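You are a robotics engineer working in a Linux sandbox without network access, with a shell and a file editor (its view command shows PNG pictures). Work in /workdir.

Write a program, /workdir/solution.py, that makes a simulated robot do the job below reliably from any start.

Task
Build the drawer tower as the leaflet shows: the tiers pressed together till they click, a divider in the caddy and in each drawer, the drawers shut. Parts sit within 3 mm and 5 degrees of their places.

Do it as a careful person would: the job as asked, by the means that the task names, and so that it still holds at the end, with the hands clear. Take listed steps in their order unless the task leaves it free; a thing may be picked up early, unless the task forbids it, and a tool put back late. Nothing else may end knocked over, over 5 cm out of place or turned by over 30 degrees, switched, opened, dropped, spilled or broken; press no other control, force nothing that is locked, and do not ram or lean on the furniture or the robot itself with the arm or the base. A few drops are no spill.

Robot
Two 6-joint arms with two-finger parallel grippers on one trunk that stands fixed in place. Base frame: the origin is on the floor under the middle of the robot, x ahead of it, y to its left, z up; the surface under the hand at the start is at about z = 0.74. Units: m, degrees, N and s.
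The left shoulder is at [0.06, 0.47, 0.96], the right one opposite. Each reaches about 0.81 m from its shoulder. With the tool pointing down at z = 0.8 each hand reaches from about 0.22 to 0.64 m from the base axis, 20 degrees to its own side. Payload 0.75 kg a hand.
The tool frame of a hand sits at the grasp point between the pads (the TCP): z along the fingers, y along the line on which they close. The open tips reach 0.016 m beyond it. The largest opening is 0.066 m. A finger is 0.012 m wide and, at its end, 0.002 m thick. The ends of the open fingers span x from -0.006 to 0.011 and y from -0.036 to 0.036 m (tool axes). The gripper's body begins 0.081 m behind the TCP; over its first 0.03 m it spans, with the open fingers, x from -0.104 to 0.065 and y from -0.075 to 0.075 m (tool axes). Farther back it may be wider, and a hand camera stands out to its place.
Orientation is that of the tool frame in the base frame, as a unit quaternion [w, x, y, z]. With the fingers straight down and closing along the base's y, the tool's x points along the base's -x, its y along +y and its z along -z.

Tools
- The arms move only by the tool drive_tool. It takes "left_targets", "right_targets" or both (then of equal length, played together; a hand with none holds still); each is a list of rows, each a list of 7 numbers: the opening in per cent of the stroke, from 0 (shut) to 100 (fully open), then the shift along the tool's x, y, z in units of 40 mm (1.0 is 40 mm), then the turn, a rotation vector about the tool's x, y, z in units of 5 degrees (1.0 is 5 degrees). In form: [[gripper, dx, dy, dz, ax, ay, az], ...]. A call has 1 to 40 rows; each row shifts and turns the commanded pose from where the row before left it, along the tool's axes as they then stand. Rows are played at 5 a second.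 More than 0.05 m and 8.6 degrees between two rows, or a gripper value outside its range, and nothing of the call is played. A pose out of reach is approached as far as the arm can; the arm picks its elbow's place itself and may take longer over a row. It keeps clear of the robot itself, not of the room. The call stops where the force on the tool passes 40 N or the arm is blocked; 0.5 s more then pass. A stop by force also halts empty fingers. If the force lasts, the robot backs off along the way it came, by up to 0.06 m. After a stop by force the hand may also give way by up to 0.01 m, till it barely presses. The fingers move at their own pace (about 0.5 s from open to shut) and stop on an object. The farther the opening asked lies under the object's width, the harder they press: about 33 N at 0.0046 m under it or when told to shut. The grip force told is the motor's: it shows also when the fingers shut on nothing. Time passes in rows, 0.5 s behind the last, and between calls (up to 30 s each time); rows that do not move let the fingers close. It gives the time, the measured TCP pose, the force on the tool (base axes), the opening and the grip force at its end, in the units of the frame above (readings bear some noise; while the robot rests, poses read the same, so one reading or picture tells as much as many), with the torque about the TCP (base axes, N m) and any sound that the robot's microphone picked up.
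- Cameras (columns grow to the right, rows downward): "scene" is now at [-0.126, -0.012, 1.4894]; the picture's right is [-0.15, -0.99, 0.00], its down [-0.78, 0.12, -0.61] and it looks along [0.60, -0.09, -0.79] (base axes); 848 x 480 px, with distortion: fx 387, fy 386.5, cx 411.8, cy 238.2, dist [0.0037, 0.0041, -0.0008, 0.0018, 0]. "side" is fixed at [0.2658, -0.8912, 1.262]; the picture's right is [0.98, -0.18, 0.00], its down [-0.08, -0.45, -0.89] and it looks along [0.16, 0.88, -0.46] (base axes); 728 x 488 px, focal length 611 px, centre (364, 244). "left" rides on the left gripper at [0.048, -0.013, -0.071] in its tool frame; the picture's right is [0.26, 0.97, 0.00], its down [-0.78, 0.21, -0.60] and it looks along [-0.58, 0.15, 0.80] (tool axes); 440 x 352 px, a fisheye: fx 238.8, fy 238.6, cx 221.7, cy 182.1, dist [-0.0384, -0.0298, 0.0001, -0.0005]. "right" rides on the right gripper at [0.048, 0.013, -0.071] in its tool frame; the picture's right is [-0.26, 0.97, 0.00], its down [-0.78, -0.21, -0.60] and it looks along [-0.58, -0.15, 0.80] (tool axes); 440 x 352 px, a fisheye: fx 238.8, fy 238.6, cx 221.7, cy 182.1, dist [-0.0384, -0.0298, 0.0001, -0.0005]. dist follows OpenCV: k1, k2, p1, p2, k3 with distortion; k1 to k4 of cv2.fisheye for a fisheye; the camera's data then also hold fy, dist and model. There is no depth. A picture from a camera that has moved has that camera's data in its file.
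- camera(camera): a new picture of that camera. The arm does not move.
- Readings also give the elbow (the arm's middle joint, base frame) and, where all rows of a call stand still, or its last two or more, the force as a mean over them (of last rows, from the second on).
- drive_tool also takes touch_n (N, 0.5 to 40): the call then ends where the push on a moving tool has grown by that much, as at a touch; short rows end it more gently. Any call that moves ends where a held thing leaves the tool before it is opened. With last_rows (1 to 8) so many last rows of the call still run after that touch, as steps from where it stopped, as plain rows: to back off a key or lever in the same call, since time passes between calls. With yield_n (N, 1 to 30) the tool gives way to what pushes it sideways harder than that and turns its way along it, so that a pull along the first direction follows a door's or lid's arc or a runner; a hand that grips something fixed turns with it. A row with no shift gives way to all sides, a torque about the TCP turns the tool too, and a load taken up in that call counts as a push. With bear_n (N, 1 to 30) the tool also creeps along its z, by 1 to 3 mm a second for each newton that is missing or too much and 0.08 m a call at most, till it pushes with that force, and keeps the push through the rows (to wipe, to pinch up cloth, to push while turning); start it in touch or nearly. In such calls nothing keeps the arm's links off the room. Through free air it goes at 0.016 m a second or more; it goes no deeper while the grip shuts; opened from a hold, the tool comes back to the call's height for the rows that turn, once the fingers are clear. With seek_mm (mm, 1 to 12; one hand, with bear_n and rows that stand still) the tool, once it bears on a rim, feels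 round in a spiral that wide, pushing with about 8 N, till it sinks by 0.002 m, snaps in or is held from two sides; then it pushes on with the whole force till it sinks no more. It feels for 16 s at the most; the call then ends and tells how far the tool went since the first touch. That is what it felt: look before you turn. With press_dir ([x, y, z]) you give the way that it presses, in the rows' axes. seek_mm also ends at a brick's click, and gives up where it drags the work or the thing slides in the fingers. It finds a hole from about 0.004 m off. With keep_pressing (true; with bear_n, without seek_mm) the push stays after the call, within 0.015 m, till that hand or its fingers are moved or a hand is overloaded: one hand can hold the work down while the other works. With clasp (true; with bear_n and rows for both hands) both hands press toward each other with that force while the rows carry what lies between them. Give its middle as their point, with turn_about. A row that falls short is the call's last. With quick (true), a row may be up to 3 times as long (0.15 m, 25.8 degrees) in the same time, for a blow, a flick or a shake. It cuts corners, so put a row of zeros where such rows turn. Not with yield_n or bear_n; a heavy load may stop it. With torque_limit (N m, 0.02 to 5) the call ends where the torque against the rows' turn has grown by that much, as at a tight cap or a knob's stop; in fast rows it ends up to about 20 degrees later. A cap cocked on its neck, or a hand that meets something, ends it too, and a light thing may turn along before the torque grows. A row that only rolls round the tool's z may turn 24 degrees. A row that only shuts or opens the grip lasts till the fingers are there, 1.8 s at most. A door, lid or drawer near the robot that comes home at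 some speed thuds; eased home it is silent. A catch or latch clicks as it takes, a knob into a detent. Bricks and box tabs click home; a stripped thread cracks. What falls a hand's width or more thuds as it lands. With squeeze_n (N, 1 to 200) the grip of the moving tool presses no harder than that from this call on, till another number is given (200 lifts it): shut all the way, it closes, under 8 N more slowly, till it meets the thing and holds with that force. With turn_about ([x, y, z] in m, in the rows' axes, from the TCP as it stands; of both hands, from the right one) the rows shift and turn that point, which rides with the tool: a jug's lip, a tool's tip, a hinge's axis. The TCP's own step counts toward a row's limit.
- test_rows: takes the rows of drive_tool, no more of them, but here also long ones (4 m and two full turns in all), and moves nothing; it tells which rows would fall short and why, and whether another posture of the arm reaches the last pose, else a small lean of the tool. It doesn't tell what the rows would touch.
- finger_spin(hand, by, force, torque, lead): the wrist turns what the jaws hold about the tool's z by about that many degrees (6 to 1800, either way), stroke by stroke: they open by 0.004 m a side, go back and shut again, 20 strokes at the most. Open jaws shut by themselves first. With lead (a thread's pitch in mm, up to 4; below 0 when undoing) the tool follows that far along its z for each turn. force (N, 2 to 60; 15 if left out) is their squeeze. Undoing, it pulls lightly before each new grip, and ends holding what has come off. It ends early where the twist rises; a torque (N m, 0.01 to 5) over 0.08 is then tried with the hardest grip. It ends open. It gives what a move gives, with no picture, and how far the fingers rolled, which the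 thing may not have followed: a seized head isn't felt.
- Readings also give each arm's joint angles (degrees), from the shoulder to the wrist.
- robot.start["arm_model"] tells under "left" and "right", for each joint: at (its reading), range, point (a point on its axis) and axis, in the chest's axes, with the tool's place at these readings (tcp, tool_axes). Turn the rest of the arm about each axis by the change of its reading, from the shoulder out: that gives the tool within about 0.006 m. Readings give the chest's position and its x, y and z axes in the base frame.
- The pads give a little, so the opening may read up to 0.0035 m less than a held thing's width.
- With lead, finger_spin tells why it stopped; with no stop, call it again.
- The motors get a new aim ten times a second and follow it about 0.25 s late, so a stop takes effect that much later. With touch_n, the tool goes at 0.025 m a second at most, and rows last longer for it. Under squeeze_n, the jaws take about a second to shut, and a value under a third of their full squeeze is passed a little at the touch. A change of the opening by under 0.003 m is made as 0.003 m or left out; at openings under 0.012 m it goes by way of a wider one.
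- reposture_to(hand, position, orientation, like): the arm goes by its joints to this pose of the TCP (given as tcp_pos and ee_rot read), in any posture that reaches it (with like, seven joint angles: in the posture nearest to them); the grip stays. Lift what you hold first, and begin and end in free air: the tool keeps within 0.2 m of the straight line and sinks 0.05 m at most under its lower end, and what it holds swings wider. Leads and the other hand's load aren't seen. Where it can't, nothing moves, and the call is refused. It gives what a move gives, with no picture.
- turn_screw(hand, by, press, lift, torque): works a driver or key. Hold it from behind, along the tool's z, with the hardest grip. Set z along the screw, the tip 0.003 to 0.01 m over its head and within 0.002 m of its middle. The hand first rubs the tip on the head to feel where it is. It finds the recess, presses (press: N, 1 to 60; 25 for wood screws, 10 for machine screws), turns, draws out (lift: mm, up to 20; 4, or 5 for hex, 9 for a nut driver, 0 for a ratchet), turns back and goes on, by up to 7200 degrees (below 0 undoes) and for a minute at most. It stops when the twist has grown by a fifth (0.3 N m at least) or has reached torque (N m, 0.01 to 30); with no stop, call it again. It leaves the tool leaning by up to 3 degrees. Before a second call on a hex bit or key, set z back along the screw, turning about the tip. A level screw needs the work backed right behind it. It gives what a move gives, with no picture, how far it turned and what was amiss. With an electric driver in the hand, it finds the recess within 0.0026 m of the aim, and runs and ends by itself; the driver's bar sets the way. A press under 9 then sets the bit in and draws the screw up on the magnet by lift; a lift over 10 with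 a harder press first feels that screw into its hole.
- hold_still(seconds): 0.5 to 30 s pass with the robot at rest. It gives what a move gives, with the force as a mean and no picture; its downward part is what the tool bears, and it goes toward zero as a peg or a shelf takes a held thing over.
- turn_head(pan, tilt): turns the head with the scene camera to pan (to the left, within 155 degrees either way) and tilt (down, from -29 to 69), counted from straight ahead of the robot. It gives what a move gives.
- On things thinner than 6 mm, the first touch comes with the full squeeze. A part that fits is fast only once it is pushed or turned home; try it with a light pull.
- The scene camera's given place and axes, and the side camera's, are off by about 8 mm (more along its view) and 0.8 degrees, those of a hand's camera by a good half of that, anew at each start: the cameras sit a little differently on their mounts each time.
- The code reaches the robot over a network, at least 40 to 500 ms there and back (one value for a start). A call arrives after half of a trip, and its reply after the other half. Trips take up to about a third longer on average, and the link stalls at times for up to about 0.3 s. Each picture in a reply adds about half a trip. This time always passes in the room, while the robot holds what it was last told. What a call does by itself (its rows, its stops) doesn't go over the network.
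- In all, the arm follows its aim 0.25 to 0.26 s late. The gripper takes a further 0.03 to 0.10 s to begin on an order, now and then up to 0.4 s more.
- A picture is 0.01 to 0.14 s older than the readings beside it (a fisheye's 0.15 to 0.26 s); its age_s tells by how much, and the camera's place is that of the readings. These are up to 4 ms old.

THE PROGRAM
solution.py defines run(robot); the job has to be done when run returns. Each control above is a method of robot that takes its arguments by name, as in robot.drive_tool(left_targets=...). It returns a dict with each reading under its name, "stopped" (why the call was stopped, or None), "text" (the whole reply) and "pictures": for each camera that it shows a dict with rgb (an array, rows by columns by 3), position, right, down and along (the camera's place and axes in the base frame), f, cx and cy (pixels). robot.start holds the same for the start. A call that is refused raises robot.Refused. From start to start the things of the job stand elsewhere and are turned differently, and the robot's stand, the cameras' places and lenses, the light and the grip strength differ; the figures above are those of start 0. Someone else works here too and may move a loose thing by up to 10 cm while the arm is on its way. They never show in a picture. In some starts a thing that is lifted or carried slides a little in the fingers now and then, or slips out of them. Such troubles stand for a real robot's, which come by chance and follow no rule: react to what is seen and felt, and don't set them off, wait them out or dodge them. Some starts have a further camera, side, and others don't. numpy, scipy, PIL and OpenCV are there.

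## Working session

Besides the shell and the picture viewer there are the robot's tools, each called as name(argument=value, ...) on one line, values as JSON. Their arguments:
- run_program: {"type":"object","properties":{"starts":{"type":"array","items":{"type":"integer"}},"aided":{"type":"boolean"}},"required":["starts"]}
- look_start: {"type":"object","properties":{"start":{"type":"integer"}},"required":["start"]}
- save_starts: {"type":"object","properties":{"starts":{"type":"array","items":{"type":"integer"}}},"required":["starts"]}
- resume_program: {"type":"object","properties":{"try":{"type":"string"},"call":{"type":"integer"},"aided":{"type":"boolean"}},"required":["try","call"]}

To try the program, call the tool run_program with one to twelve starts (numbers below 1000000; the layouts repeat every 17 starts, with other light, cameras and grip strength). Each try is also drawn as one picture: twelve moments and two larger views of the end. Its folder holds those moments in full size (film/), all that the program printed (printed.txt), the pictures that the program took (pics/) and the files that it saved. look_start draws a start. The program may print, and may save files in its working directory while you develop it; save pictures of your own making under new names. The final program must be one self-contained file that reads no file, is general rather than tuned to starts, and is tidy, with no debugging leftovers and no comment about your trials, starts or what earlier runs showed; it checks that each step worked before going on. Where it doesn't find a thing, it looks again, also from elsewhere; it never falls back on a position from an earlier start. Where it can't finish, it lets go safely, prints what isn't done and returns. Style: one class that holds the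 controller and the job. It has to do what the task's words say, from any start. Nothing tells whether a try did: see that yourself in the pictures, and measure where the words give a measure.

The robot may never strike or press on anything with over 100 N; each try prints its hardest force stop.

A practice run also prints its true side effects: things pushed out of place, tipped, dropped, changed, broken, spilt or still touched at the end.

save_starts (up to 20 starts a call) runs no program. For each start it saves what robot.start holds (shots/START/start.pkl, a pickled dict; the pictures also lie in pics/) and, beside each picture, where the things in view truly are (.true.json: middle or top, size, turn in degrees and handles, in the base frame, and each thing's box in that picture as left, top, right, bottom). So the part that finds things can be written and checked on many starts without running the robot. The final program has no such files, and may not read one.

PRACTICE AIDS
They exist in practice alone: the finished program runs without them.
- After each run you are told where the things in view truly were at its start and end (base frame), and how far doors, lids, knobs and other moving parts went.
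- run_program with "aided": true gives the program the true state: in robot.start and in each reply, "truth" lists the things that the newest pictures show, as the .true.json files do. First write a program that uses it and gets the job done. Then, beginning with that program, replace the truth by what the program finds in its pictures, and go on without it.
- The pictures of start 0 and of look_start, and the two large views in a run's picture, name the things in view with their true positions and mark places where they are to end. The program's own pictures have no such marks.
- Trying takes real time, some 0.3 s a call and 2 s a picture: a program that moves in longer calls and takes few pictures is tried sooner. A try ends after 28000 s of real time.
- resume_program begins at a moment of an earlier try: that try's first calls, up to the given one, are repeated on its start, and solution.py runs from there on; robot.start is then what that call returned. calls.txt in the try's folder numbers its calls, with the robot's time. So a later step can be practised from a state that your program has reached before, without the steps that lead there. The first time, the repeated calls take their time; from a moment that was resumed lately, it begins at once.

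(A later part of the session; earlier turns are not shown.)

```bash
cd /workdir && cat dev/src/3_belief.py
```

```text
# ---------------------------------------------------------------- the controller and the job

PARTS = {'white casing': 1, 'caddy': 1, 'pink casing': 1, 'teal casing': 1, 'drawer': 3,
         'purple divider': 3, 'yellow divider': 1}
TIERS = ('white casing', 'pink casing', 'teal casing', 'caddy')
BASE = TIERS[0]
TRIES = 5
FAIR_FIT, GOOD_FIT = 0.42, 0.5
CLEAR_LEAD = 0.12              # how much better a box has to fit one way round than the other
PINCH_OPEN, RELEASE_OPEN = 28 * MM, 16 * MM
OUT, AJAR = 118 * MM, 22 * MM  # how far a drawer stands out before it enters, and when it is let go
SITE, LANE = np.array([[[-64, -70], [64, 78]], [[-60, -210], [60, -58]]]) * MM  # kept free, in the tower's axes
SLOT = {'shut drawer': np.array([1, 30.5, 43.5]) * MM, 'caddy': np.array([8, 42.5, 51]) * MM}  # y, top of ribs, rim above


class TowerBuilder:
    """Keeps a belief about the arms, cameras and parts, moves the arms by it, and does the leaflet's steps."""

    def __init__(self, robot):
        self.robot = robot
        self.covariance = np.zeros((0, 0))
        self.nodes = {}
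        self.arms = {}
        self.head = pose()
        self.site = None
        self.done = self.troubles = self.clicks = 0
        for hand in HANDS:
            q = self.read_joints(robot.start, hand)
            self.arms[hand] = Record(q=q, aim=q, way=np.zeros(6), slack=SLACK, grip=STROKE,
                                     opening=robot.start[f'{hand}_opening'], bias=np.zeros(12), slots=self.extend(np.r_[OFFSET, WANDER]))
            mount = inv(chain(hand, q)[0]) @ prepare(robot.start['pictures'][hand]).read
            self.add(f'{hand} camera', hand, mount, spread(4, 0.5))
        self.add('scene camera', 'head', pose(), spread(9, 0.8))

    # ------------------------------------------------------------ belief: a tree of poses with one covariance

    def extend(self, deviations):
        n = len(self.covariance)
        self.covariance = np.pad(self.covariance, (0, len(deviations)))
        self.covariance[n:, n:] = np.diag(deviations**2)
        return slice(n, n + len(deviations))

    def add(self, name, parent, T, deviations, kind=None):
        """Enters a thing at the pose T in its parent's axes, forgetting all that was known of it."""
        slots = self.nodes[name].slots if name in self.nodes else self.extend(deviations)
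        self.covariance[slots] = self.covariance[:, slots] = 0
        self.covariance[slots, slots] = np.diag(deviations**2)
        self.nodes[name] = Record(parent=parent, T=T, slots=slots, kind=KINDS.get(kind), sort=kind, sure=True, lead=1)

    def linearised(self, name):
        """A thing's pose in the base frame, and how it moves with the errors of the belief."""
        if name in self.nodes:
            node = self.nodes[name]
            T, J = self.linearised(node.parent)
            T = T @ node.T
            J[:, node.slots] += adjoint(T)
            return T, J
        J = np.zeros((6, len(self.covariance)))
        if name not in HANDS:
            return (self.head if name == 'head' else pose()), J
        arm = self.arms[name]
        T, places, axes = chain(name, arm.q + self.offsets(name))
        J[:, arm.slots] = np.tile(np.c_[np.cross(places, axes), axes].T, 2)
        return T, J

    def offsets(self, hand):
        return self.arms[hand].bias.reshape(2, 6).sum(0)

    def place(self, name, frame=None):
        return inv(self.linearised(frame)[0]) @ self.linearised(name)[0]

    def sensitivity(self, name, frame):
        T, J = self.linearised(name)
        return adjoint(inv(T)) @ (J - self.linearised(frame)[1])

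    def doubt(self, name, frame):
        H = self.sensitivity(name, frame)
        return H @ self.covariance @ H.T

    def fuse(self, name, frame, T, information, evidence=0):
        """Takes in a measurement that a thing lies at T in the axes of another."""
        H = self.sensitivity(name, frame)
        gain = self.covariance @ H.T @ np.linalg.inv(information @ self.doubt(name, frame) + np.eye(6))
        change = gain @ (information @ gap(self.place(name, frame), T) + evidence)
        self.covariance -= gain @ information @ H @ self.covariance
        self.covariance = (self.covariance + self.covariance.T) / 2
        for node in self.nodes.values():
            node.T = nudge(node.T, change[node.slots])
        for arm in self.arms.values():
            arm.bias = arm.bias + change[arm.slots]

    def assume(self, name, frame, T, deviations):
        self.fuse(name, frame, T, np.diag(deviations**-2))

    def sliding(self, name, mm, degrees):
        """The covariance of a slide by about that much: between the pads if the thing is held, else on its seat."""
        node = self.nodes[name]
        if node.parent not in HANDS:
            return np.diag(spread(mm * np.array([1, 1, 0.05]), degrees * np.array([0.05, 0.05, 1]))**2)
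        carry = adjoint(inv(node.T)) * spread(mm * np.array([1, 0.08, 1]), degrees * np.array([0.15, 1, 0.15]))
        return carry @ carry.T

    def loosen(self, name, covariance):
        slots = self.nodes[name].slots
        self.covariance[slots, slots] += covariance

    def attach(self, name, parent):
        """From now on the thing moves with this parent."""
        node, change = self.nodes[name], np.eye(len(self.covariance))
        change[node.slots] = self.sensitivity(name, parent)
        self.covariance = change @ self.covariance @ change.T
        node.T, node.parent = self.place(name, parent), parent

    def lay_flat(self, name, parent, height):
        """The thing stands level in its parent's axes, with its origin at that height."""
        self.attach(name, parent)
        self.loosen(name, np.diag(spread([1.5, 1.5, 5], [5, 5, 1.5])**2))
        T = self.nodes[name].T
        self.assume(name, parent, shift(*T[:2, 3], height) @ turn('z', heading(T)),
                    spread([1e3, 1e3, 0.2], [0.15, 0.15, 1e3]))

    def parts(self, sort=None):
        return [name for name, node in self.nodes.items() if node.kind and sort in (None, node.sort)]

    def family(self, name):
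        """A thing and all that rides on it."""
        return [name] + [part for child in self.parts() if self.nodes[child].parent == name for part in self.family(child)]

    def root(self, name):
        parent = self.nodes[name].parent
        return self.root(parent) if parent in self.parts() else name

    def held(self, holder, sort=None):
        """What a hand or a part holds, if anything."""
        return next((name for name in self.parts(sort) if self.nodes[name].parent == holder), None)

    def loose(self, sort=None):
        """The parts that stand on the board or in their holders."""
        return [name for name in self.parts(sort) if self.nodes[name].sort != 'holder'
                and self.nodes[name].parent in ('board', *self.parts('holder'))]

    def centre(self, name):
        kind = self.nodes[name].kind
        return apply(self.place(name), (kind.low + kind.high) / 2)

    def lying(self, kind, xy):
        """The likely height of a loose part at that place, and how unsure its height and tilt are."""
        inside = (BOARD - abs(apply(inv(self.place('board')), [*xy, BOARD_TOP])[:2])).min()
        if inside > 25 * MM:
            return -kind.low[2], 0.3, 0.2
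        return -kind.low[2] - BOARD_THICKNESS * np.clip(0.3 - inside / 0.1, 0, 1), 5, 4

    def suppose(self, name, sort, T, mm, degrees):
        """Enters a loose part as standing at about the place and heading of T, yet to be seen from close by."""
        height, rise, tilt = self.lying(KINDS[sort], T[:2, 3])
        self.add(name, 'board', inv(self.place('board')) @ self.level(*T[:2, 3], heading(T), height),
                 spread([mm, mm, rise], [tilt, tilt, degrees]), sort)
        self.nodes[name].sure, self.nodes[name].lead = False, 0

    def level(self, x, y, angle, height):
        """A level pose on the board, given in the base frame."""
        board = self.place('board')
        local = inv(board) @ shift(x, y, BOARD_TOP) @ turn('z', angle)
        return board @ shift(*local[:2, 3], height) @ turn('z', heading(local))

    # ------------------------------------------------------------ looking

    def snap(self, camera):
        time.sleep(0.25)  # a picture is up to that much older than its readings
        pic = prepare(self.robot.camera(camera=camera)['pictures'][camera])
        pic.camera = f'{camera} camera'
        if camera == 'scene':
            self.head = pic.read
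        return pic

    def calibrate(self, hand, pic):
        """Learns where a hand's camera sits from the fingertips in its picture."""
        camera = f'{hand} camera'
        mount = self.place(camera, hand)
        error, contrast = locate_fingertips(pic, mount, self.arms[hand].opening)
        if contrast > 0.22:
            tip = pose(p=TIP)
            carry = adjoint(inv(tip))
            self.fuse(hand, camera, inv(mount) @ pose(p=error), carry.T @ np.diag(spread(0.8, 1e3)**-2) @ carry)
        return contrast > 0.22

    def neighbours(self, pic, T, group):
        """The things that may hide a group which lies at T in the camera's axes."""
        seen = [(self.nodes[name].kind, self.place(name, pic.camera)) for name in self.parts() if name not in group]
        return [(kind, place) for kind, place in seen if np.linalg.norm(place[:3, 3] - T[:3, 3]) < 0.2]

    def fit(self, pic, group, stray=0, step=pose()):
        """Fits a rigid group of things to a picture, about a step from where the first is believed to be."""
        T = self.place(group[0], pic.camera)
        covariance = self.doubt(group[0], pic.camera) + np.diag(spread(1.2, 0.8)**2) + stray
        return locate(pic, [(self.nodes[name].kind, self.place(name, group[0])) for name in group],
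                      self.neighbours(pic, T, group), [T @ step], covariance)

    def orient(self, pic, name):
        """Weighs whether a box stands as believed or turned half round, and turns the belief if so."""
        node = self.nodes[name]
        if node.lead > CLEAR_LEAD or 'divider' in name:
            return
        middle = (node.kind.low + node.kind.high) / 2
        half = shift(0, middle[1]) @ turn('z', np.pi) @ shift(0, -middle[1])
        fits = [self.fit(pic, [name], step=step) for step in (pose(), half)]
        if all(fits) and max(fit.score for fit in fits) > GOOD_FIT:
            node.lead += fits[0].score - fits[1].score
        if node.lead < 0:
            node.T, node.lead = node.T @ half, -node.lead
            carry = np.eye(len(self.covariance))
            carry[node.slots, node.slots] = adjoint(half)
            self.covariance = carry @ self.covariance @ carry.T

    def measure(self, pic, name, group=None, stray=None):
        """Fits a thing to a picture and takes the result in. Gives the fit's score, or 0 if it was not seen.

        With stray, a covariance, it is also sought that much farther from where it is believed to be.
        """
        group = group or self.family(name)
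        fit, strayed = self.fit(pic, group), False
        score = fit.score if fit else 0
        good, better = (0.55, 0.12) if 'divider' in name else (0.72, 0.06)
        if stray is not None and score < good:
            wider = self.fit(pic, group, stray)
            if wider and wider.score > max(GOOD_FIT, score + better):
                fit, strayed = wider, True
        if fit is None or fit.score < FAIR_FIT:
            return 0

        def surprise():
            step = gap(self.place(name, pic.camera), fit.T)
            return step @ np.linalg.solve(fit.information @ self.doubt(name, pic.camera) + np.eye(6), fit.information @ step)

        self.surprise = surprise()
        if strayed or (stray is not None and self.nodes[name].parent in HANDS and surprise() > 25):
            self.loosen(name, stray)
        trust = min(1, 20 / (surprise() + 1e-9))**2
        self.fuse(name, pic.camera, fit.T, trust * fit.information, trust * fit.evidence)
        return fit.score

    def see(self, pic, name):
        """Measures a part with the boxes that it belongs to, allowing for slides. Gives the score, as measure does."""
        root = self.root(name)
        if self.nodes[root].sort == 'holder':
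            return self.measure(pic, name)
        group = [part for part in self.family(root) if part == root or 'divider' not in part]
        return self.measure(pic, root, group, self.sliding(root, 6, 5))

    def expect(self, camera, name):
        """Measures a part in a new picture; if it is not there, it has to be found anew."""
        pic = self.snap(camera)
        self.orient(pic, name)
        if not self.see(pic, name):
            self.nodes[self.root(name)].sure = False
            raise RuntimeError(f'the {name} is not where it should be')

    def in_view(self, pic, name):
        """The share of a thing that is neither outside the picture nor behind the robot's fingers."""
        points = apply(self.place(name, pic.camera), self.nodes[name].kind.coarse.points)
        return (in_sight(pic, project(pic, points)) & (points[:, 2] > 0.01)).mean()

    def inspect(self, name):
        """Looks closely at a loose thing with a hand's camera, and at its neighbours in the same picture."""
        node = self.nodes[name]
        hand = min(HANDS, key=lambda hand: np.linalg.norm(self.centre(name) - SHOULDER[hand]) + 0.25 * bool(self.held(hand)))
        for swing, elevation in ((0, 50), (35, 60), (-35, 45)):
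            T, target = self.place(name), self.centre(name)
            x, y, _ = T[:3, 1] * np.sign(T[:3, 1] @ (target - SHOULDER[hand]))
            self.watch(hand, target, np.arctan2(y, x) + swing * DEG, elevation * DEG, 0.22)
            pic = self.snap(hand)
            seen = {part: apply(inv(self.place(pic.camera)), self.centre(part)) for part in self.loose()}
            for part in sorted(seen, key=lambda part: np.linalg.norm(seen[part]) + ('divider' in part)):
                distance = np.linalg.norm(seen[part])
                if part == name or (distance < 0.29 and seen[part][2] > 0.7 * distance and self.in_view(pic, part) > 0.6):
                    self.orient(pic, part)
                    if self.see(pic, part) > (FAIR_FIT if 'divider' in part else GOOD_FIT + 0.05):
                        self.nodes[part].sure = True
            if node.sure and (node.lead > CLEAR_LEAD or 'divider' in name):
                break
        return node.sure

    def detect(self, pic, sort, count):
        """The likeliest places of boxes of one sort that no known thing accounts for, as fits to a picture."""
        kind, camera = KINDS[sort], self.place(pic.camera)
        unsure = [name for name in self.loose() if not self.nodes[name].sure]
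        known = [self.centre(name)[:2] for name in self.loose() if name not in unsure and 'divider' not in name]
        mask = coloured(colour_map(pic, camera, BOARD_TOP + 0.02, self.place('board')), kind.colour)
        fits = []
        for xy in blobs(mask, 0.05, count + 4):
            height, _, tilt = self.lying(kind, xy)
            guesses = [inv(camera) @ shift(*xy, BOARD_TOP + height) @ turn('z', a) for a in np.arange(0, 360, 20) * DEG]
            if all(np.linalg.norm(xy - place) > 0.06 for place in known):
                fits.append(locate(pic, [(kind, pose())], self.neighbours(pic, guesses[0], unsure), guesses,
                                   np.diag(spread([12, 12, 3], [2 + tilt / 2] * 2 + [8])**2)))
        return sorted((fit for fit in fits if fit and fit.size > 20 and fit.score > 0.45), key=lambda fit: -fit.score)

    def enter(self, name, sort, pic, fit):
        """Enters a loose part where a fit shows it."""
        self.suppose(name, sort, self.place(pic.camera) @ fit.T, 30, 10)
        self.fuse(name, pic.camera, fit.T, fit.information / 4)

    def new_name(self, sort):
        return sort if PARTS[sort] == 1 else f'{sort} {len(self.parts(sort)) + 1}'

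    def survey(self, pic):
        """Enters the boxes, and the dividers in their holders, that a picture shows and that are still wanted."""
        missing = {sort: count - len(self.parts(sort)) for sort, count in PARTS.items() if len(self.parts(sort)) < count}
        boxes = [(fit, sort) for sort, count in missing.items() if 'divider' not in sort
                 for fit in self.detect(pic, sort, count)]
        for fit, sort in sorted(boxes, key=lambda box: -box[0].score):
            xy = (self.place(pic.camera) @ fit.T)[:2, 3]
            taken = any(np.linalg.norm(self.centre(name)[:2] - xy) < 0.075 for name in self.loose() if 'divider' not in name)
            if not taken and len(self.parts(sort)) < PARTS[sort]:
                self.enter(self.new_name(sort), sort, pic, fit)
        board = self.place('board')
        for sort in filter(lambda sort: 'divider' in sort, missing):
            colours = colour_map(pic, self.place(pic.camera), BOARD_TOP + 0.6 * KINDS[sort].high[2], board)
            for xy, angle in strips(coloured(colours, KINDS[sort].colour) * over(board, 0)):
                taken = any(np.linalg.norm(self.centre(name)[:2] - xy) < 0.025 for name in self.parts(sort))
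                if not taken and len(self.parts(sort)) < PARTS[sort]:
                    name = self.new_name(sort)
                    holder = f'holder of {name}'
                    self.add(holder, 'board', inv(board) @ self.level(*xy, angle, 0), spread([30, 30, 0.2], [0.2, 0.2, 5]), 'holder')
                    self.assume(holder, pic.camera, self.place(holder, pic.camera), spread([4, 4, 1e3], 1e3))
                    self.add(name, holder, pose(), spread([0.5, 0.3, 0.2], [1, 0.2, 0.3]), sort)
                    self.nodes[name].sure = False

    def overviews(self):
        """Pictures of the work: from the head, and then from each hand over its half of the board."""
        self.park()
        yield self.snap('scene')
        for hand, side in zip(HANDS, (-1, 1)):
            self.watch(hand, apply(self.place('board'), [side * 0.17, 0, 0]), side * 40 * DEG, 65 * DEG, 0.36)
            yield self.snap(hand)
            self.park()

    def find(self, name):
        """Seeks a box that has been moved or has fallen, first in overviews and then where it was last."""
        node, last = self.nodes[name], self.place(name)
        if len(self.family(name)) > 1:
            if not self.inspect(name):
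                self.park()
                self.measure(self.snap('scene'), name, stray=self.sliding(name, 50, 10))
            return node.sure or self.inspect(name)
        for pic in self.overviews():
            camera = self.place(pic.camera)
            fits = self.detect(pic, node.sort, PARTS[node.sort])
            for fit in sorted(fits, key=lambda fit: np.linalg.norm(gap(camera @ fit.T, last)[:2]) - fit.score)[:2]:
                self.suppose(name, node.sort, camera @ fit.T, 8, 5)
                if self.inspect(name):
                    return True
            self.suppose(name, node.sort, last, 15, 12)
            if self.inspect(name):
                return True
        return False

    def review(self):
        """Looks over the board, and finds anew whatever is no longer where it was."""
        self.park()
        pic = self.snap('scene')
        for name in self.loose():
            if 'divider' not in name and self.nodes[name].sure:
                self.nodes[name].sure = self.measure(pic, name) > GOOD_FIT
        for name in self.loose():
            if not self.nodes[name].sure and not (self.inspect(name) if 'divider' in name else self.find(name)):
                raise RuntimeError(f'the {name} is nowhere to be found')
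```

```bash
cd /workdir && cat dev/src/4_motion.py
```

```text
    # ------------------------------------------------------------ moving

    @staticmethod
    def read_joints(reply, hand):
        w, x, y, z = reply[f'{hand}_ee_rot']
        return joints(hand, pose(Rotation.from_quat([x, y, z, w]).as_matrix(), reply[f'{hand}_tcp_pos']))

    def take(self, reply):
        """Takes in a reply's readings. The farther an arm has moved, the less is known of its wandering errors."""
        for hand, arm in self.arms.items():
            q = self.read_joints(reply, hand)
            arm.opening = reply[f'{hand}_opening']
            if np.linalg.norm(gap(chain(hand, q)[0], chain(hand, arm.q)[0]) / spread(0.3, 0.1)) > 1:
                kept = np.exp(-np.linalg.norm(q - arm.q) / 0.7 - 0.015)
                slots = slice(arm.slots.start + 6, arm.slots.stop)
                self.covariance[slots] *= kept
                self.covariance[:, slots] *= kept
                self.covariance[slots, slots] += np.diag((1 - kept**2) * WANDER**2)
                arm.bias[6:] *= kept
                arm.q = q
        self.clicks += 'snap' in (reply.get('heard') or '')
        return reply

    def drive(self, hand, path, grip=None, **options):
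        """Leads a hand through joint readings, aiming ahead of each joint by its friction. Gives the last reply.

        With grip, the jaws go evenly to that opening on the way.
        """
        arm = self.arms[hand]
        aims, last = [arm.aim], arm.q
        for q in path:
            step = np.where(((q - last) * arm.way > 0) | (abs(q - last) > 0.06 * DEG), q - last, 0)
            way = np.where(step != 0, np.sign(step), arm.way)
            aim = aims[-1] + step + (way - arm.way) * arm.slack
            size = gap(chain(hand, aims[-1])[0], chain(hand, aim)[0]).reshape(2, 3)
            rows = int((np.linalg.norm(size, axis=1) / [0.04, 7 * DEG]).max()) + 1
            aims += list(np.linspace(aims[-1], aim, rows + 1)[1:])
            last, arm.way = last + step, way
        poses = [chain(hand, aim)[0] for aim in aims]
        grips = np.linspace(arm.grip, arm.grip if grip is None else grip, len(poses))
        rows = [np.r_[np.clip(100 * g / STROKE, 0, 100), gap(A, B) / spread(40, 5)].tolist()
                for g, A, B in zip(grips[1:], poses, poses[1:])]
        arm.aim, arm.grip = aims[-1], grips[-1]
        for i in range(0, len(rows), 40):
            reply = self.take(self.robot.drive_tool(**{f'{hand}_targets': rows[i:i + 40]}, **options))
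            if reply['stopped'] or 'out of reach' in reply['text']:
                self.resync(hand)
                break
        self.check_grips(hand, reply['stopped'] or '')
        if reply['stopped']:
            raise RuntimeError(f'the {hand} arm stopped: {reply["stopped"]}')
        return reply

    def check_grips(self, moved, stop):
        """A part that has left the fingers is taken to lie below them till it is found."""
        for hand, arm in self.arms.items():
            name = self.held(hand)
            if name and (arm.opening < 0.8 * MM or (hand == moved and 'left the tool' in stop)):
                self.suppose(name, self.nodes[name].sort, self.place(name), 15, 12)
                raise RuntimeError(f'the {name} has slipped out of the fingers')

    def resync(self, hand):
        """In free air the aim lies within friction of the readings."""
        arm = self.arms[hand]
        arm.aim = arm.q + SAG + arm.way * arm.slack

    def set_grip(self, hand, opening, rows=1, **options):
        return self.drive(hand, [self.arms[hand].q] * rows, opening, **options)

    def posture(self, hand, T):
        """The joint readings at which the tool truly stands at T."""
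        return joints(hand, T) - self.offsets(hand)

    def nearest_posture(self, hand, T):
        """As posture, but where a joint is at its limit the tool keeps its place and leans."""
        q, limits = self.posture(hand, T), (LOWEST - 2 * DEG, HIGHEST + 2 * DEG)
        if leeway(q) > -2 * DEG:
            return q
        return least_squares(lambda q: gap(T, chain(hand, q + self.offsets(hand))[0]) / spread(1, 10),
                             np.clip(q, LOWEST, HIGHEST), bounds=limits).x

    def glide(self, name, goal, stride=8 * MM, **options):
        """Moves a hand, or what it holds, straight to a pose."""
        hand = name if name in HANDS else self.nodes[name].parent
        start, grip = self.place(name), self.place(hand, name)
        step = gap(start, goal)
        count = int(max(np.linalg.norm(step[:3]) / stride, np.linalg.norm(step[3:]) / (3 * DEG))) + 1
        path = [self.nearest_posture(hand, nudge(start, step * k / count) @ grip) for k in range(1, count + 1)]
        return self.drive(hand, path, **options)

    def trim(self, name, goal, tolerance):
        """One move of a hand, or what it holds, to a pose close by, unless that promises nothing. Tells if it moved.

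        A small one uses only the joints that are worth it, since a joint that has to turn back does so unevenly.
        How far it then overshoots teaches its friction.
        """
        hand = name if name in HANDS else self.nodes[name].parent
        arm, error = self.arms[hand], gap(self.place(name), goal) / tolerance
        effect, tries = self.sensitivity(name, None)[:, arm.slots][:, :6] / tolerance[:, None], []
        for used in list(itertools.product((1, 0), repeat=6))[:-1]:
            A = effect * used
            step = np.linalg.solve(A.T @ A + np.eye(6) / (10 * DEG)**2, A.T @ error)
            scatter = np.where(step * arm.way < 0, 0.08 * DEG + 0.25 * arm.slack, 0.07 * DEG)
            tries.append((((error - A @ step)**2).sum() + ((A * scatter)**2).sum(), step))
        left, step = min(tries, key=lambda tried: tried[0])
        if left > 0.75 * (error**2).sum():
            return False
        q, way = np.clip(arm.q + step, LOWEST - 2 * DEG, HIGHEST + 2 * DEG), arm.way
        self.drive(hand, [q])
        overshoot = np.clip((arm.q - q) * arm.way + 0.05 * DEG, -0.4 * DEG, 0.4 * DEG) * (arm.way != way)
        arm.slack = np.clip(arm.slack - [0.1, 0.25, 0.15, 0.08, 0.08, 0.08] * overshoot, 0.2 * SLACK, 2 * SLACK)
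        return True

    def settle(self, name, goal, tolerance):
        """Brings a hand, or what it holds, within a tolerance of a pose by the readings."""
        for _ in range(4):
            if (abs(gap(self.place(name), goal)) < tolerance).all() or not self.trim(name, goal, tolerance):
                break

    def creep(self, name, goal, tolerance, stride=4 * MM):
        """Goes to a pose in short moves, each of which also takes out what the last one erred."""
        start = self.place(name)
        way = apply(inv(goal), start[:3, 3]) * (tolerance[:3] == tolerance[:3].max())
        count = int(np.linalg.norm(way) / stride + 0.5)
        for k in range(count - 1, -1, -1):
            self.trim(name, goal @ pose(p=way * k / count), tolerance)
        self.settle(name, goal, tolerance)

    def obstacles(self, arm=None, moved=None):
        """What a hand has to keep clear of: the parts that lie about, some maybe moved, and the given arm."""
        places = {name: self.place(name) for name in self.parts() if self.nodes[self.root(name)].parent not in HANDS}
        places.update(moved or {})
        blocks = [(inv(T), low, high) for name, T in places.items()
                  for low, high in zip(self.nodes[name].kind.fine.low, self.nodes[name].kind.fine.high)]
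        board = inv(self.place('board')) if 'board' in self.nodes else None
        blocks.append((pose(), [-1, -1, 0], [0.18, 1, 0.84]))
        if board is not None:
            blocks.append((board, [-0.4, BOARD[1] + 0.08, 0], [0.4, 1, 0.27]))
        frames, low, high = map(np.array, zip(*blocks))
        return Record(frames=frames, middle=(low + high) / 2, half=(high - low) / 2, board=board,
                      spheres=self.spheres(arm, self.arms[arm].q, self.arms[arm].grip) if arm else np.zeros((0, 4)))

    def spheres(self, hand, q, opening, loaded=True):
        """Spheres in the base frame that stand for an arm and what it holds."""
        T, places, _ = chain(hand, q + self.offsets(hand))
        spheres, name = hand_spheres(opening), self.held(hand)
        if name and loaded:
            points = apply(self.nodes[name].T, self.nodes[name].kind.coarse.points[::3])
            spheres = np.vstack([spheres, np.c_[points, np.zeros(len(points))]])
        return np.vstack([np.c_[apply(T, spheres[:, :3]), spheres[:, 3]], arm_spheres(places)])

    @staticmethod
    def clearance(spheres, world):
        """The least distance from the spheres to the obstacles."""
        points, radii = spheres[:, :3], spheres[:, 3]
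        local = points @ world.frames[:, :3, :3].transpose(0, 2, 1) + (world.frames[:, :3, 3] - world.middle)[:, None]
        room = np.linalg.norm(np.maximum(abs(local) - world.half[:, None], 0), axis=2).min(0)
        floor = np.full(len(points), BOARD_TOP - BOARD_THICKNESS)
        if world.board is not None:
            u, v, _ = apply(world.board, points).T
            floor[(abs(u) < BOARD[0]) & (abs(v) < BOARD[1])] = BOARD_TOP
            floor[(radii > 0) & (v > 0) & ((abs(u) > BOARD[0]) | (v > BOARD[1]))] = BOARD_TOP + 0.06
        room = np.minimum(np.minimum(room, points[:, 2] - floor), 0.66 - abs(points[:, 1]))
        if len(world.spheres):
            room = np.minimum(room, (cdist(points, world.spheres[:, :3]) - world.spheres[:, 3]).min(1) - 10 * MM)
        return (room - radii).min()

    def route(self, hand, goal):
        """A path to a posture that keeps clear of everything, as little lifted as will do; None if there is none."""
        arm, world = self.arms[hand], self.obstacles(OTHER[hand])

        def room(q):
            return self.clearance(self.spheres(hand, q, max(arm.grip, arm.opening)), world)

        def lifted(q, degrees):
            return np.clip(q + np.array([0, -1, 0, 0, 1, 0]) * degrees * DEG, LOWEST - 2 * DEG, HIGHEST + 2 * DEG)

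        ends, best = [(q, room(q) - 3 * MM) for q in (arm.q, goal)], (-20 * MM, None)
        lifts = sorted(itertools.product((0, 5, 10, 18, 28), repeat=2), key=sum)
        for detour, (a, b) in itertools.product(([], [self.parking(hand)]), lifts):
            corners = [arm.q, lifted(arm.q, a), *detour, lifted(goal, b), goal]
            path = [q for p, r in zip(corners, corners[1:]) if abs(r - p).max() > 0
                    for q in np.linspace(p, r, int(np.linalg.norm((r - p) / [3, 3, 4, 7, 6, 7]) / DEG) + 2)[1:]]
            spare = np.inf
            for q in path:
                wanted = min(0.03, *(least + 0.06 * np.linalg.norm(q - end) for end, least in ends))
                spare = min(spare, (room(q) - wanted) * (1 if wanted > 25 * MM else 3))
                if spare < best[0]:
                    break
            if spare > 0:
                return path or [goal]
            if spare > best[0] + 2 * MM:
                best = spare, path
        return best[1]

    def travel(self, hand, goal):
        """Takes a hand through free air to a posture; the other arm makes way if it must."""
        for _ in range(3):
            path = self.route(hand, goal)
            if path is None and abs(self.arms[OTHER[hand]].q - self.parking(OTHER[hand])).max() > 5 * DEG:
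                aside = self.route(OTHER[hand], self.parking(OTHER[hand]))
                if aside:
                    self.drive(OTHER[hand], aside)
                    path = self.route(hand, goal)
            if path is None:
                raise RuntimeError(f'the {hand} arm finds no free way')
            self.drive(hand, path)
            if len(path) > 3:
                self.resync(hand)
            if (abs(gap(chain(hand, self.arms[hand].q)[0], chain(hand, goal)[0])) < spread(10, 4)).all():
                return
        raise RuntimeError(f'the {hand} arm does not arrive')

    @staticmethod
    def parking(hand):
        return joints(hand, shift(0.33, 0.44 * np.sign(SHOULDER[hand][1]), 1.08) @ turn('y', -15 * DEG) @ DOWN)

    def park(self, *hands):
        for hand in hands or HANDS:
            if abs(self.arms[hand].q - self.parking(hand)).max() > 5 * DEG:
                self.travel(hand, self.parking(hand))

    def watch(self, hand, target, azimuth, elevation, distance, coming=()):
        """Puts a hand's camera where it sees a point from about that direction, clear of the spheres to come."""
        world = self.obstacles(OTHER[hand])
        if len(coming):
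            world.spheres = coming
        mount = self.place(f'{hand} camera', hand)
        thick = world.spheres[world.spheres[:, 3] > 0]
        choices = itertools.product(range(-90, 91, 15), (0, -10, 10, 20, 30), (0, 0.025, 0.05, 0.09), range(-90, 91, 18))
        for swing, tilt, back, roll in sorted(choices, key=lambda c: np.linalg.norm(np.divide(c, (25, 12, 0.03, 90)))):
            sight = pose(p=target) @ turn('z', azimuth + swing * DEG) @ turn('y', np.pi / 2 + elevation + tilt * DEG)
            camera = sight @ shift(z=-distance - back) @ turn('z', roll * DEG + np.pi / 2) @ turn('x', -20 * DEG)
            q = self.posture(hand, camera @ inv(mount))
            if leeway(q) < 3 * DEG or self.clearance(self.spheres(hand, q, STROKE), world) < 0.02:
                continue
            ray = np.linspace(camera[:3, 3], target, 12)
            if (cdist(ray, thick[:, :3]) > thick[:, 3] + 0.015).all():
                self.arms[hand].grip = 0 if self.held(hand) else STROKE
                return self.travel(hand, q)
        raise RuntimeError(f'the {hand} camera finds no place to look from')
```

```bash
cd /workdir && cat dev/src/5_handling.py
```

```text
    # ------------------------------------------------------------ taking and putting

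    def all_grips(self, name, hands=HANDS):
        """The pinches of a part's walls: the tool's pose in the part's axes as it takes it, and as it then holds it.

        A divider too far off for a square pinch is taken askew by its very top, and comes square as it leaves its slot.
        """
        node, choices = self.nodes[name], []
        thin, low = 'divider' in node.sort, node.sort == 'purple divider'
        for hand, (rank, (x, y, rim, along)), flip, lean, cant in itertools.product(
                hands, enumerate(node.kind.walls), (0, 180), (0, -10, 10, -20, 20, -30, 30, -40, 40),
                range(-35, 36, 7) if thin else (0,)):
            depth = (12 if low else 21) if abs(cant) < 10 else 7
            pinch = shift(x * MM, y * MM, (rim - depth / 2) * MM) @ turn('z', (along + flip) * DEG)
            tool = shift(z=-depth / 2 * MM) @ turn('y', lean * DEG) @ DOWN @ pose(p=-TIP)
            choices.append(Record(hand=hand, hold=pinch @ tool, take=pinch @ turn('x', cant * DEG) @ tool,
                                  cost=0.15 * min(rank, 3) + (lean / 30)**2 + (cant / 10)**2))
        return choices

    def usable(self, name, T, choices, taking=False, limit=None):
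        """Those grips that an arm reaches, clear of all else, when the part is at T; the best first."""
        world, fit = self.obstacles(None, moved={name: T}), []
        openings = (PINCH_OPEN if taking else RELEASE_OPEN,) + (() if 'divider' in name else (10 * MM,))
        for choice in sorted(choices, key=lambda choice: choice.cost):
            q = self.posture(choice.hand, T @ (choice.take if taking else choice.hold))
            if leeway(q) < (0 if taking else 4 * DEG):
                continue
            room = [self.clearance(self.spheres(choice.hand, q, opening, False), world) for opening in openings]
            if min(room) > 2 * MM:
                cost = choice.cost + (max(0, 55 * DEG - q[2]) / (25 * DEG))**2 + max(0, 1 - room[0] / (6 * MM))
                fit.append(Record(**{**vars(choice), 'cost': cost + 0.3 * (q[5] / np.pi)**2}))
                if len(fit) == limit:
                    break
        return sorted(fit, key=lambda choice: choice.cost)

    def approach(self, name, wanted):
        """Brings open fingers over the best of the wanted grips, looking at the part on the way. Gives that grip."""
        choice = None
        for back in (70 * MM, 32 * MM, 32 * MM, 32 * MM):
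            options = self.usable(name, self.place(name), wanted, True, 40)
            if not options:
                raise RuntimeError(f'there is no way to take the {name}')
            choice = next((c for c in options if choice and c.hand == choice.hand and c.take is choice.take), options[0])
            goal = self.place(name) @ choice.take
            self.arms[choice.hand].grip = STROKE
            self.travel(choice.hand, self.posture(choice.hand, goal @ shift(z=-back)))
            self.expect(choice.hand, name)
            if back < 50 * MM and (abs(gap(goal, self.place(name) @ choice.take)) < spread(8, 6)).all():
                return choice
        raise RuntimeError(f'the {name} does not stay in place')

    def pick(self, name, wanted):
        """Takes a part by the best of the wanted grips and lifts it."""
        choice = self.approach(name, wanted)
        hand, goal = choice.hand, self.place(name) @ choice.take
        self.glide(hand, goal @ shift(z=-26 * MM), grip=PINCH_OPEN)
        self.glide(hand, goal @ shift(z=-7 * MM))
        self.creep(hand, goal, spread([2, 1.5, 2.01], 2))
        error = gap(goal, self.place(hand)) * [1, 0, 1, 0, 1, 0]
        up = self.place(name)[:3, 2]
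        askew = not np.allclose(choice.take, choice.hold)
        if not 0.8 * MM < self.set_grip(hand, 0, squeeze_n=12 if askew else 200)[f'{hand}_opening'] < 9 * MM:
            self.nodes[name].sure = False
            self.set_grip(hand, PINCH_OPEN)
            raise RuntimeError(f'the fingers have missed the {name}')
        self.add(name, hand, inv(nudge(choice.hold, error)), spread(0.2, 0.2), self.nodes[name].sort)
        self.loosen(name, self.sliding(name, 2, 2.5))
        self.glide(hand, pose(p=up * 20 * MM) @ self.place(hand), 3 * MM)
        self.glide(hand, shift(z=25 * MM) @ self.place(hand) @ shift(z=-10 * MM), squeeze_n=200)

    def release(self, name, parent, height):
        """Lets go of a part that stands at that height in its new parent's axes, and draws the hand away."""
        hand = self.nodes[name].parent
        self.lay_flat(name, parent, height)
        self.set_grip(hand, RELEASE_OPEN)
        self.withdraw(hand)

    def withdraw(self, hand, distance=50 * MM):
        self.glide(hand, self.place(hand) @ shift(z=-distance), 10 * MM)
        self.resync(hand)

    def put(self, name, T):
        """Sets a held box down on the board."""
        hand = self.nodes[name].parent
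        self.travel(hand, self.posture(hand, T @ shift(z=30 * MM) @ self.place(hand, name)))
        self.settle(name, T @ shift(z=14 * MM), spread([3, 3, 4], 1.5))
        self.glide(name, T @ shift(z=-4 * MM), 4 * MM)
        self.release(name, 'board', -self.nodes[name].kind.low[2])
        self.set_grip(hand, STROKE)
        self.expect(hand, name)

    def footprints(self, names):
        return {name: apply(self.place(name), self.nodes[name].kind.coarse.points) for name in names}

    @staticmethod
    def within(points, T, low, high):
        local = apply(inv(T), points)[:, :2]
        return ((local > low) & (local < high)).all(1).any()

    def on_board(self, T, margin):
        return (abs(apply(inv(self.place('board')), T[:3, 3])[:2]) < BOARD - margin).all()

    def free_places(self, name, zones=(SITE,)):
        """Level poses for a box on free places of the board, off these zones round the tower; the handiest first."""
        kind, here, board = self.nodes[name].kind, self.place(name), self.place('board')
        taken = [points[::4] for points in self.footprints(set(self.parts()) - set(self.family(name))).values()]
        taken += [apply(self.site, lattice(low + 5 * MM, high - 5 * MM, 0.02)) for low, high in zones]
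        spots = apply(board, lattice(0.03 - BOARD, BOARD - 0.03, 0.012))
        reach = cdist(spots[:, :2], [SHOULDER[hand][:2] for hand in HANDS]).min(1)
        inside = (BOARD - abs(apply(inv(board), spots)[:, :2])).min(1)
        cost = np.linalg.norm(spots - here[:3, 3], axis=1) + 3 * np.maximum(0, reach - 0.48) + 3 * np.maximum(0, 0.06 - inside)
        places = []
        for angle in np.arange(0, 360, 15) * DEG:
            axes = turn('z', angle)[:3, :2]
            low, high = (spots @ axes + end[:2] for end in (kind.low, kind.high))
            room = np.maximum(low[:, None] - np.vstack(taken) @ axes, np.vstack(taken) @ axes - high[:, None]).max(2).min(1)
            swing = abs((angle - heading(here) + np.pi) % (2 * np.pi) - np.pi)
            total = cost + 0.03 * swing + 15 * np.maximum(0, 18 * MM - room)
            places += [(total[k], *spots[k, :2], angle) for k in np.flatnonzero(room > 6 * MM)]
        return (self.level(*place[1:], -kind.low[2]) for place in sorted(places))

    def relocate(self, name, wanted, zones=(SITE,)):
        """Puts a box on a free place, if it can be on one where one of the wanted grips takes it."""
        now = self.usable(name, self.place(name), self.all_grips(name), True)
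        places = list(self.free_places(name, zones)) if now else []
        for T in itertools.chain((T for T in places if self.usable(name, T, wanted, True, 1)), places):
            both = self.usable(name, T, now, limit=12)
            if both:
                self.pick(name, both)
                return self.put(name, T)
        raise RuntimeError(f'there is no way to bring the {name} to a free place')

    def present_grip(self, name):
        hand = self.nodes[name].parent
        return [Record(hand=hand, hold=self.place(hand, name), cost=0)]

    def set_down(self, name):
        for T in self.free_places(name):
            if self.usable(name, T, self.present_grip(name)):
                return self.put(name, T)
        raise RuntimeError(f'there is no free place for the {name}')

    def grips_for(self, name, uses, hands=HANDS):
        choices = self.all_grips(name, hands)
        for T in uses:
            choices = self.usable(name, T, choices)
        return choices

    def fetch(self, name, uses, hands=HANDS):
        """Gets a box into a grip that will do at all the poses where it is to be used."""
        if self.nodes[name].parent in HANDS:
            if self.nodes[name].parent in hands and all(self.usable(name, T, self.present_grip(name)) for T in uses):
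                return
            self.set_down(name)
        wanted = self.grips_for(name, uses, hands)
        if not self.usable(name, self.place(name), wanted, True, 1):
            self.relocate(name, wanted)
        self.pick(name, wanted)

    # ------------------------------------------------------------ fitting one part to another

    def bring(self, name, target, poses, focus, azimuth, distance, own=False):
        """Sets the other hand's camera to watch, and brings a held part to the first of its poses on the target.

        The focus and the azimuth of the view are in the target's axes.
        """
        hand, T = self.nodes[name].parent, self.place(target)
        postures = [self.posture(hand, T @ local @ self.place(hand, name)) for local in poses]
        coming = np.vstack([self.spheres(hand, q, RELEASE_OPEN) for q in postures])
        azimuth += (0, 20, -20)[self.troubles % 3]
        self.watch(OTHER[hand], apply(T, focus), heading(T) + azimuth * DEG, 50 * DEG, distance, coming)
        self.expect(OTHER[hand], target)
        self.travel(hand, self.posture(hand, self.place(target) @ poses[0] @ self.place(hand, name)))
        self.loosen(name, self.sliding(name, 1, 1))
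        self.observe(name, target, own)

    def observe(self, name, target, own=False):
        """Measures a held part and its target together. Gives the part's pose in the target's axes."""
        hand, seen = self.nodes[name].parent, set()
        parts = (name,) if self.covers(name, target) else (target, name)
        for camera in (OTHER[hand], hand)[:1 + own]:
            pic = self.snap(camera)
            self.loosen(name, self.sliding(name, 0.15, 0.15))
            seen |= {part for part in parts if self.see(pic, part)}
        for part in set(parts) - seen:
            raise RuntimeError(f'the {part} is not where it should be')
        return self.place(name, target)

    def covers(self, name, target):
        """Tells whether a tier hangs so close over another that it hides the rim."""
        return name in TIERS and self.place(name, target)[2, 3] < TIER + 60 * MM

    def align(self, name, target, local, tolerance, own=False):
        """Moves a held part till the cameras show it at a pose on its target."""
        for _ in range(3):
            self.creep(name, self.place(target) @ local, tolerance)
            self.observe(name, target, own)
            if (abs(gap(self.place(name, target), local)) < 2.5 * tolerance).all():
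                break

    def touched(self, name, target):
        """After a contact both the held part and the tower may have given way."""
        root = self.root(target)
        self.loosen(name, self.sliding(name, 0.7, 1))
        self.loosen(root, self.sliding(root, 1.5, 1))
```

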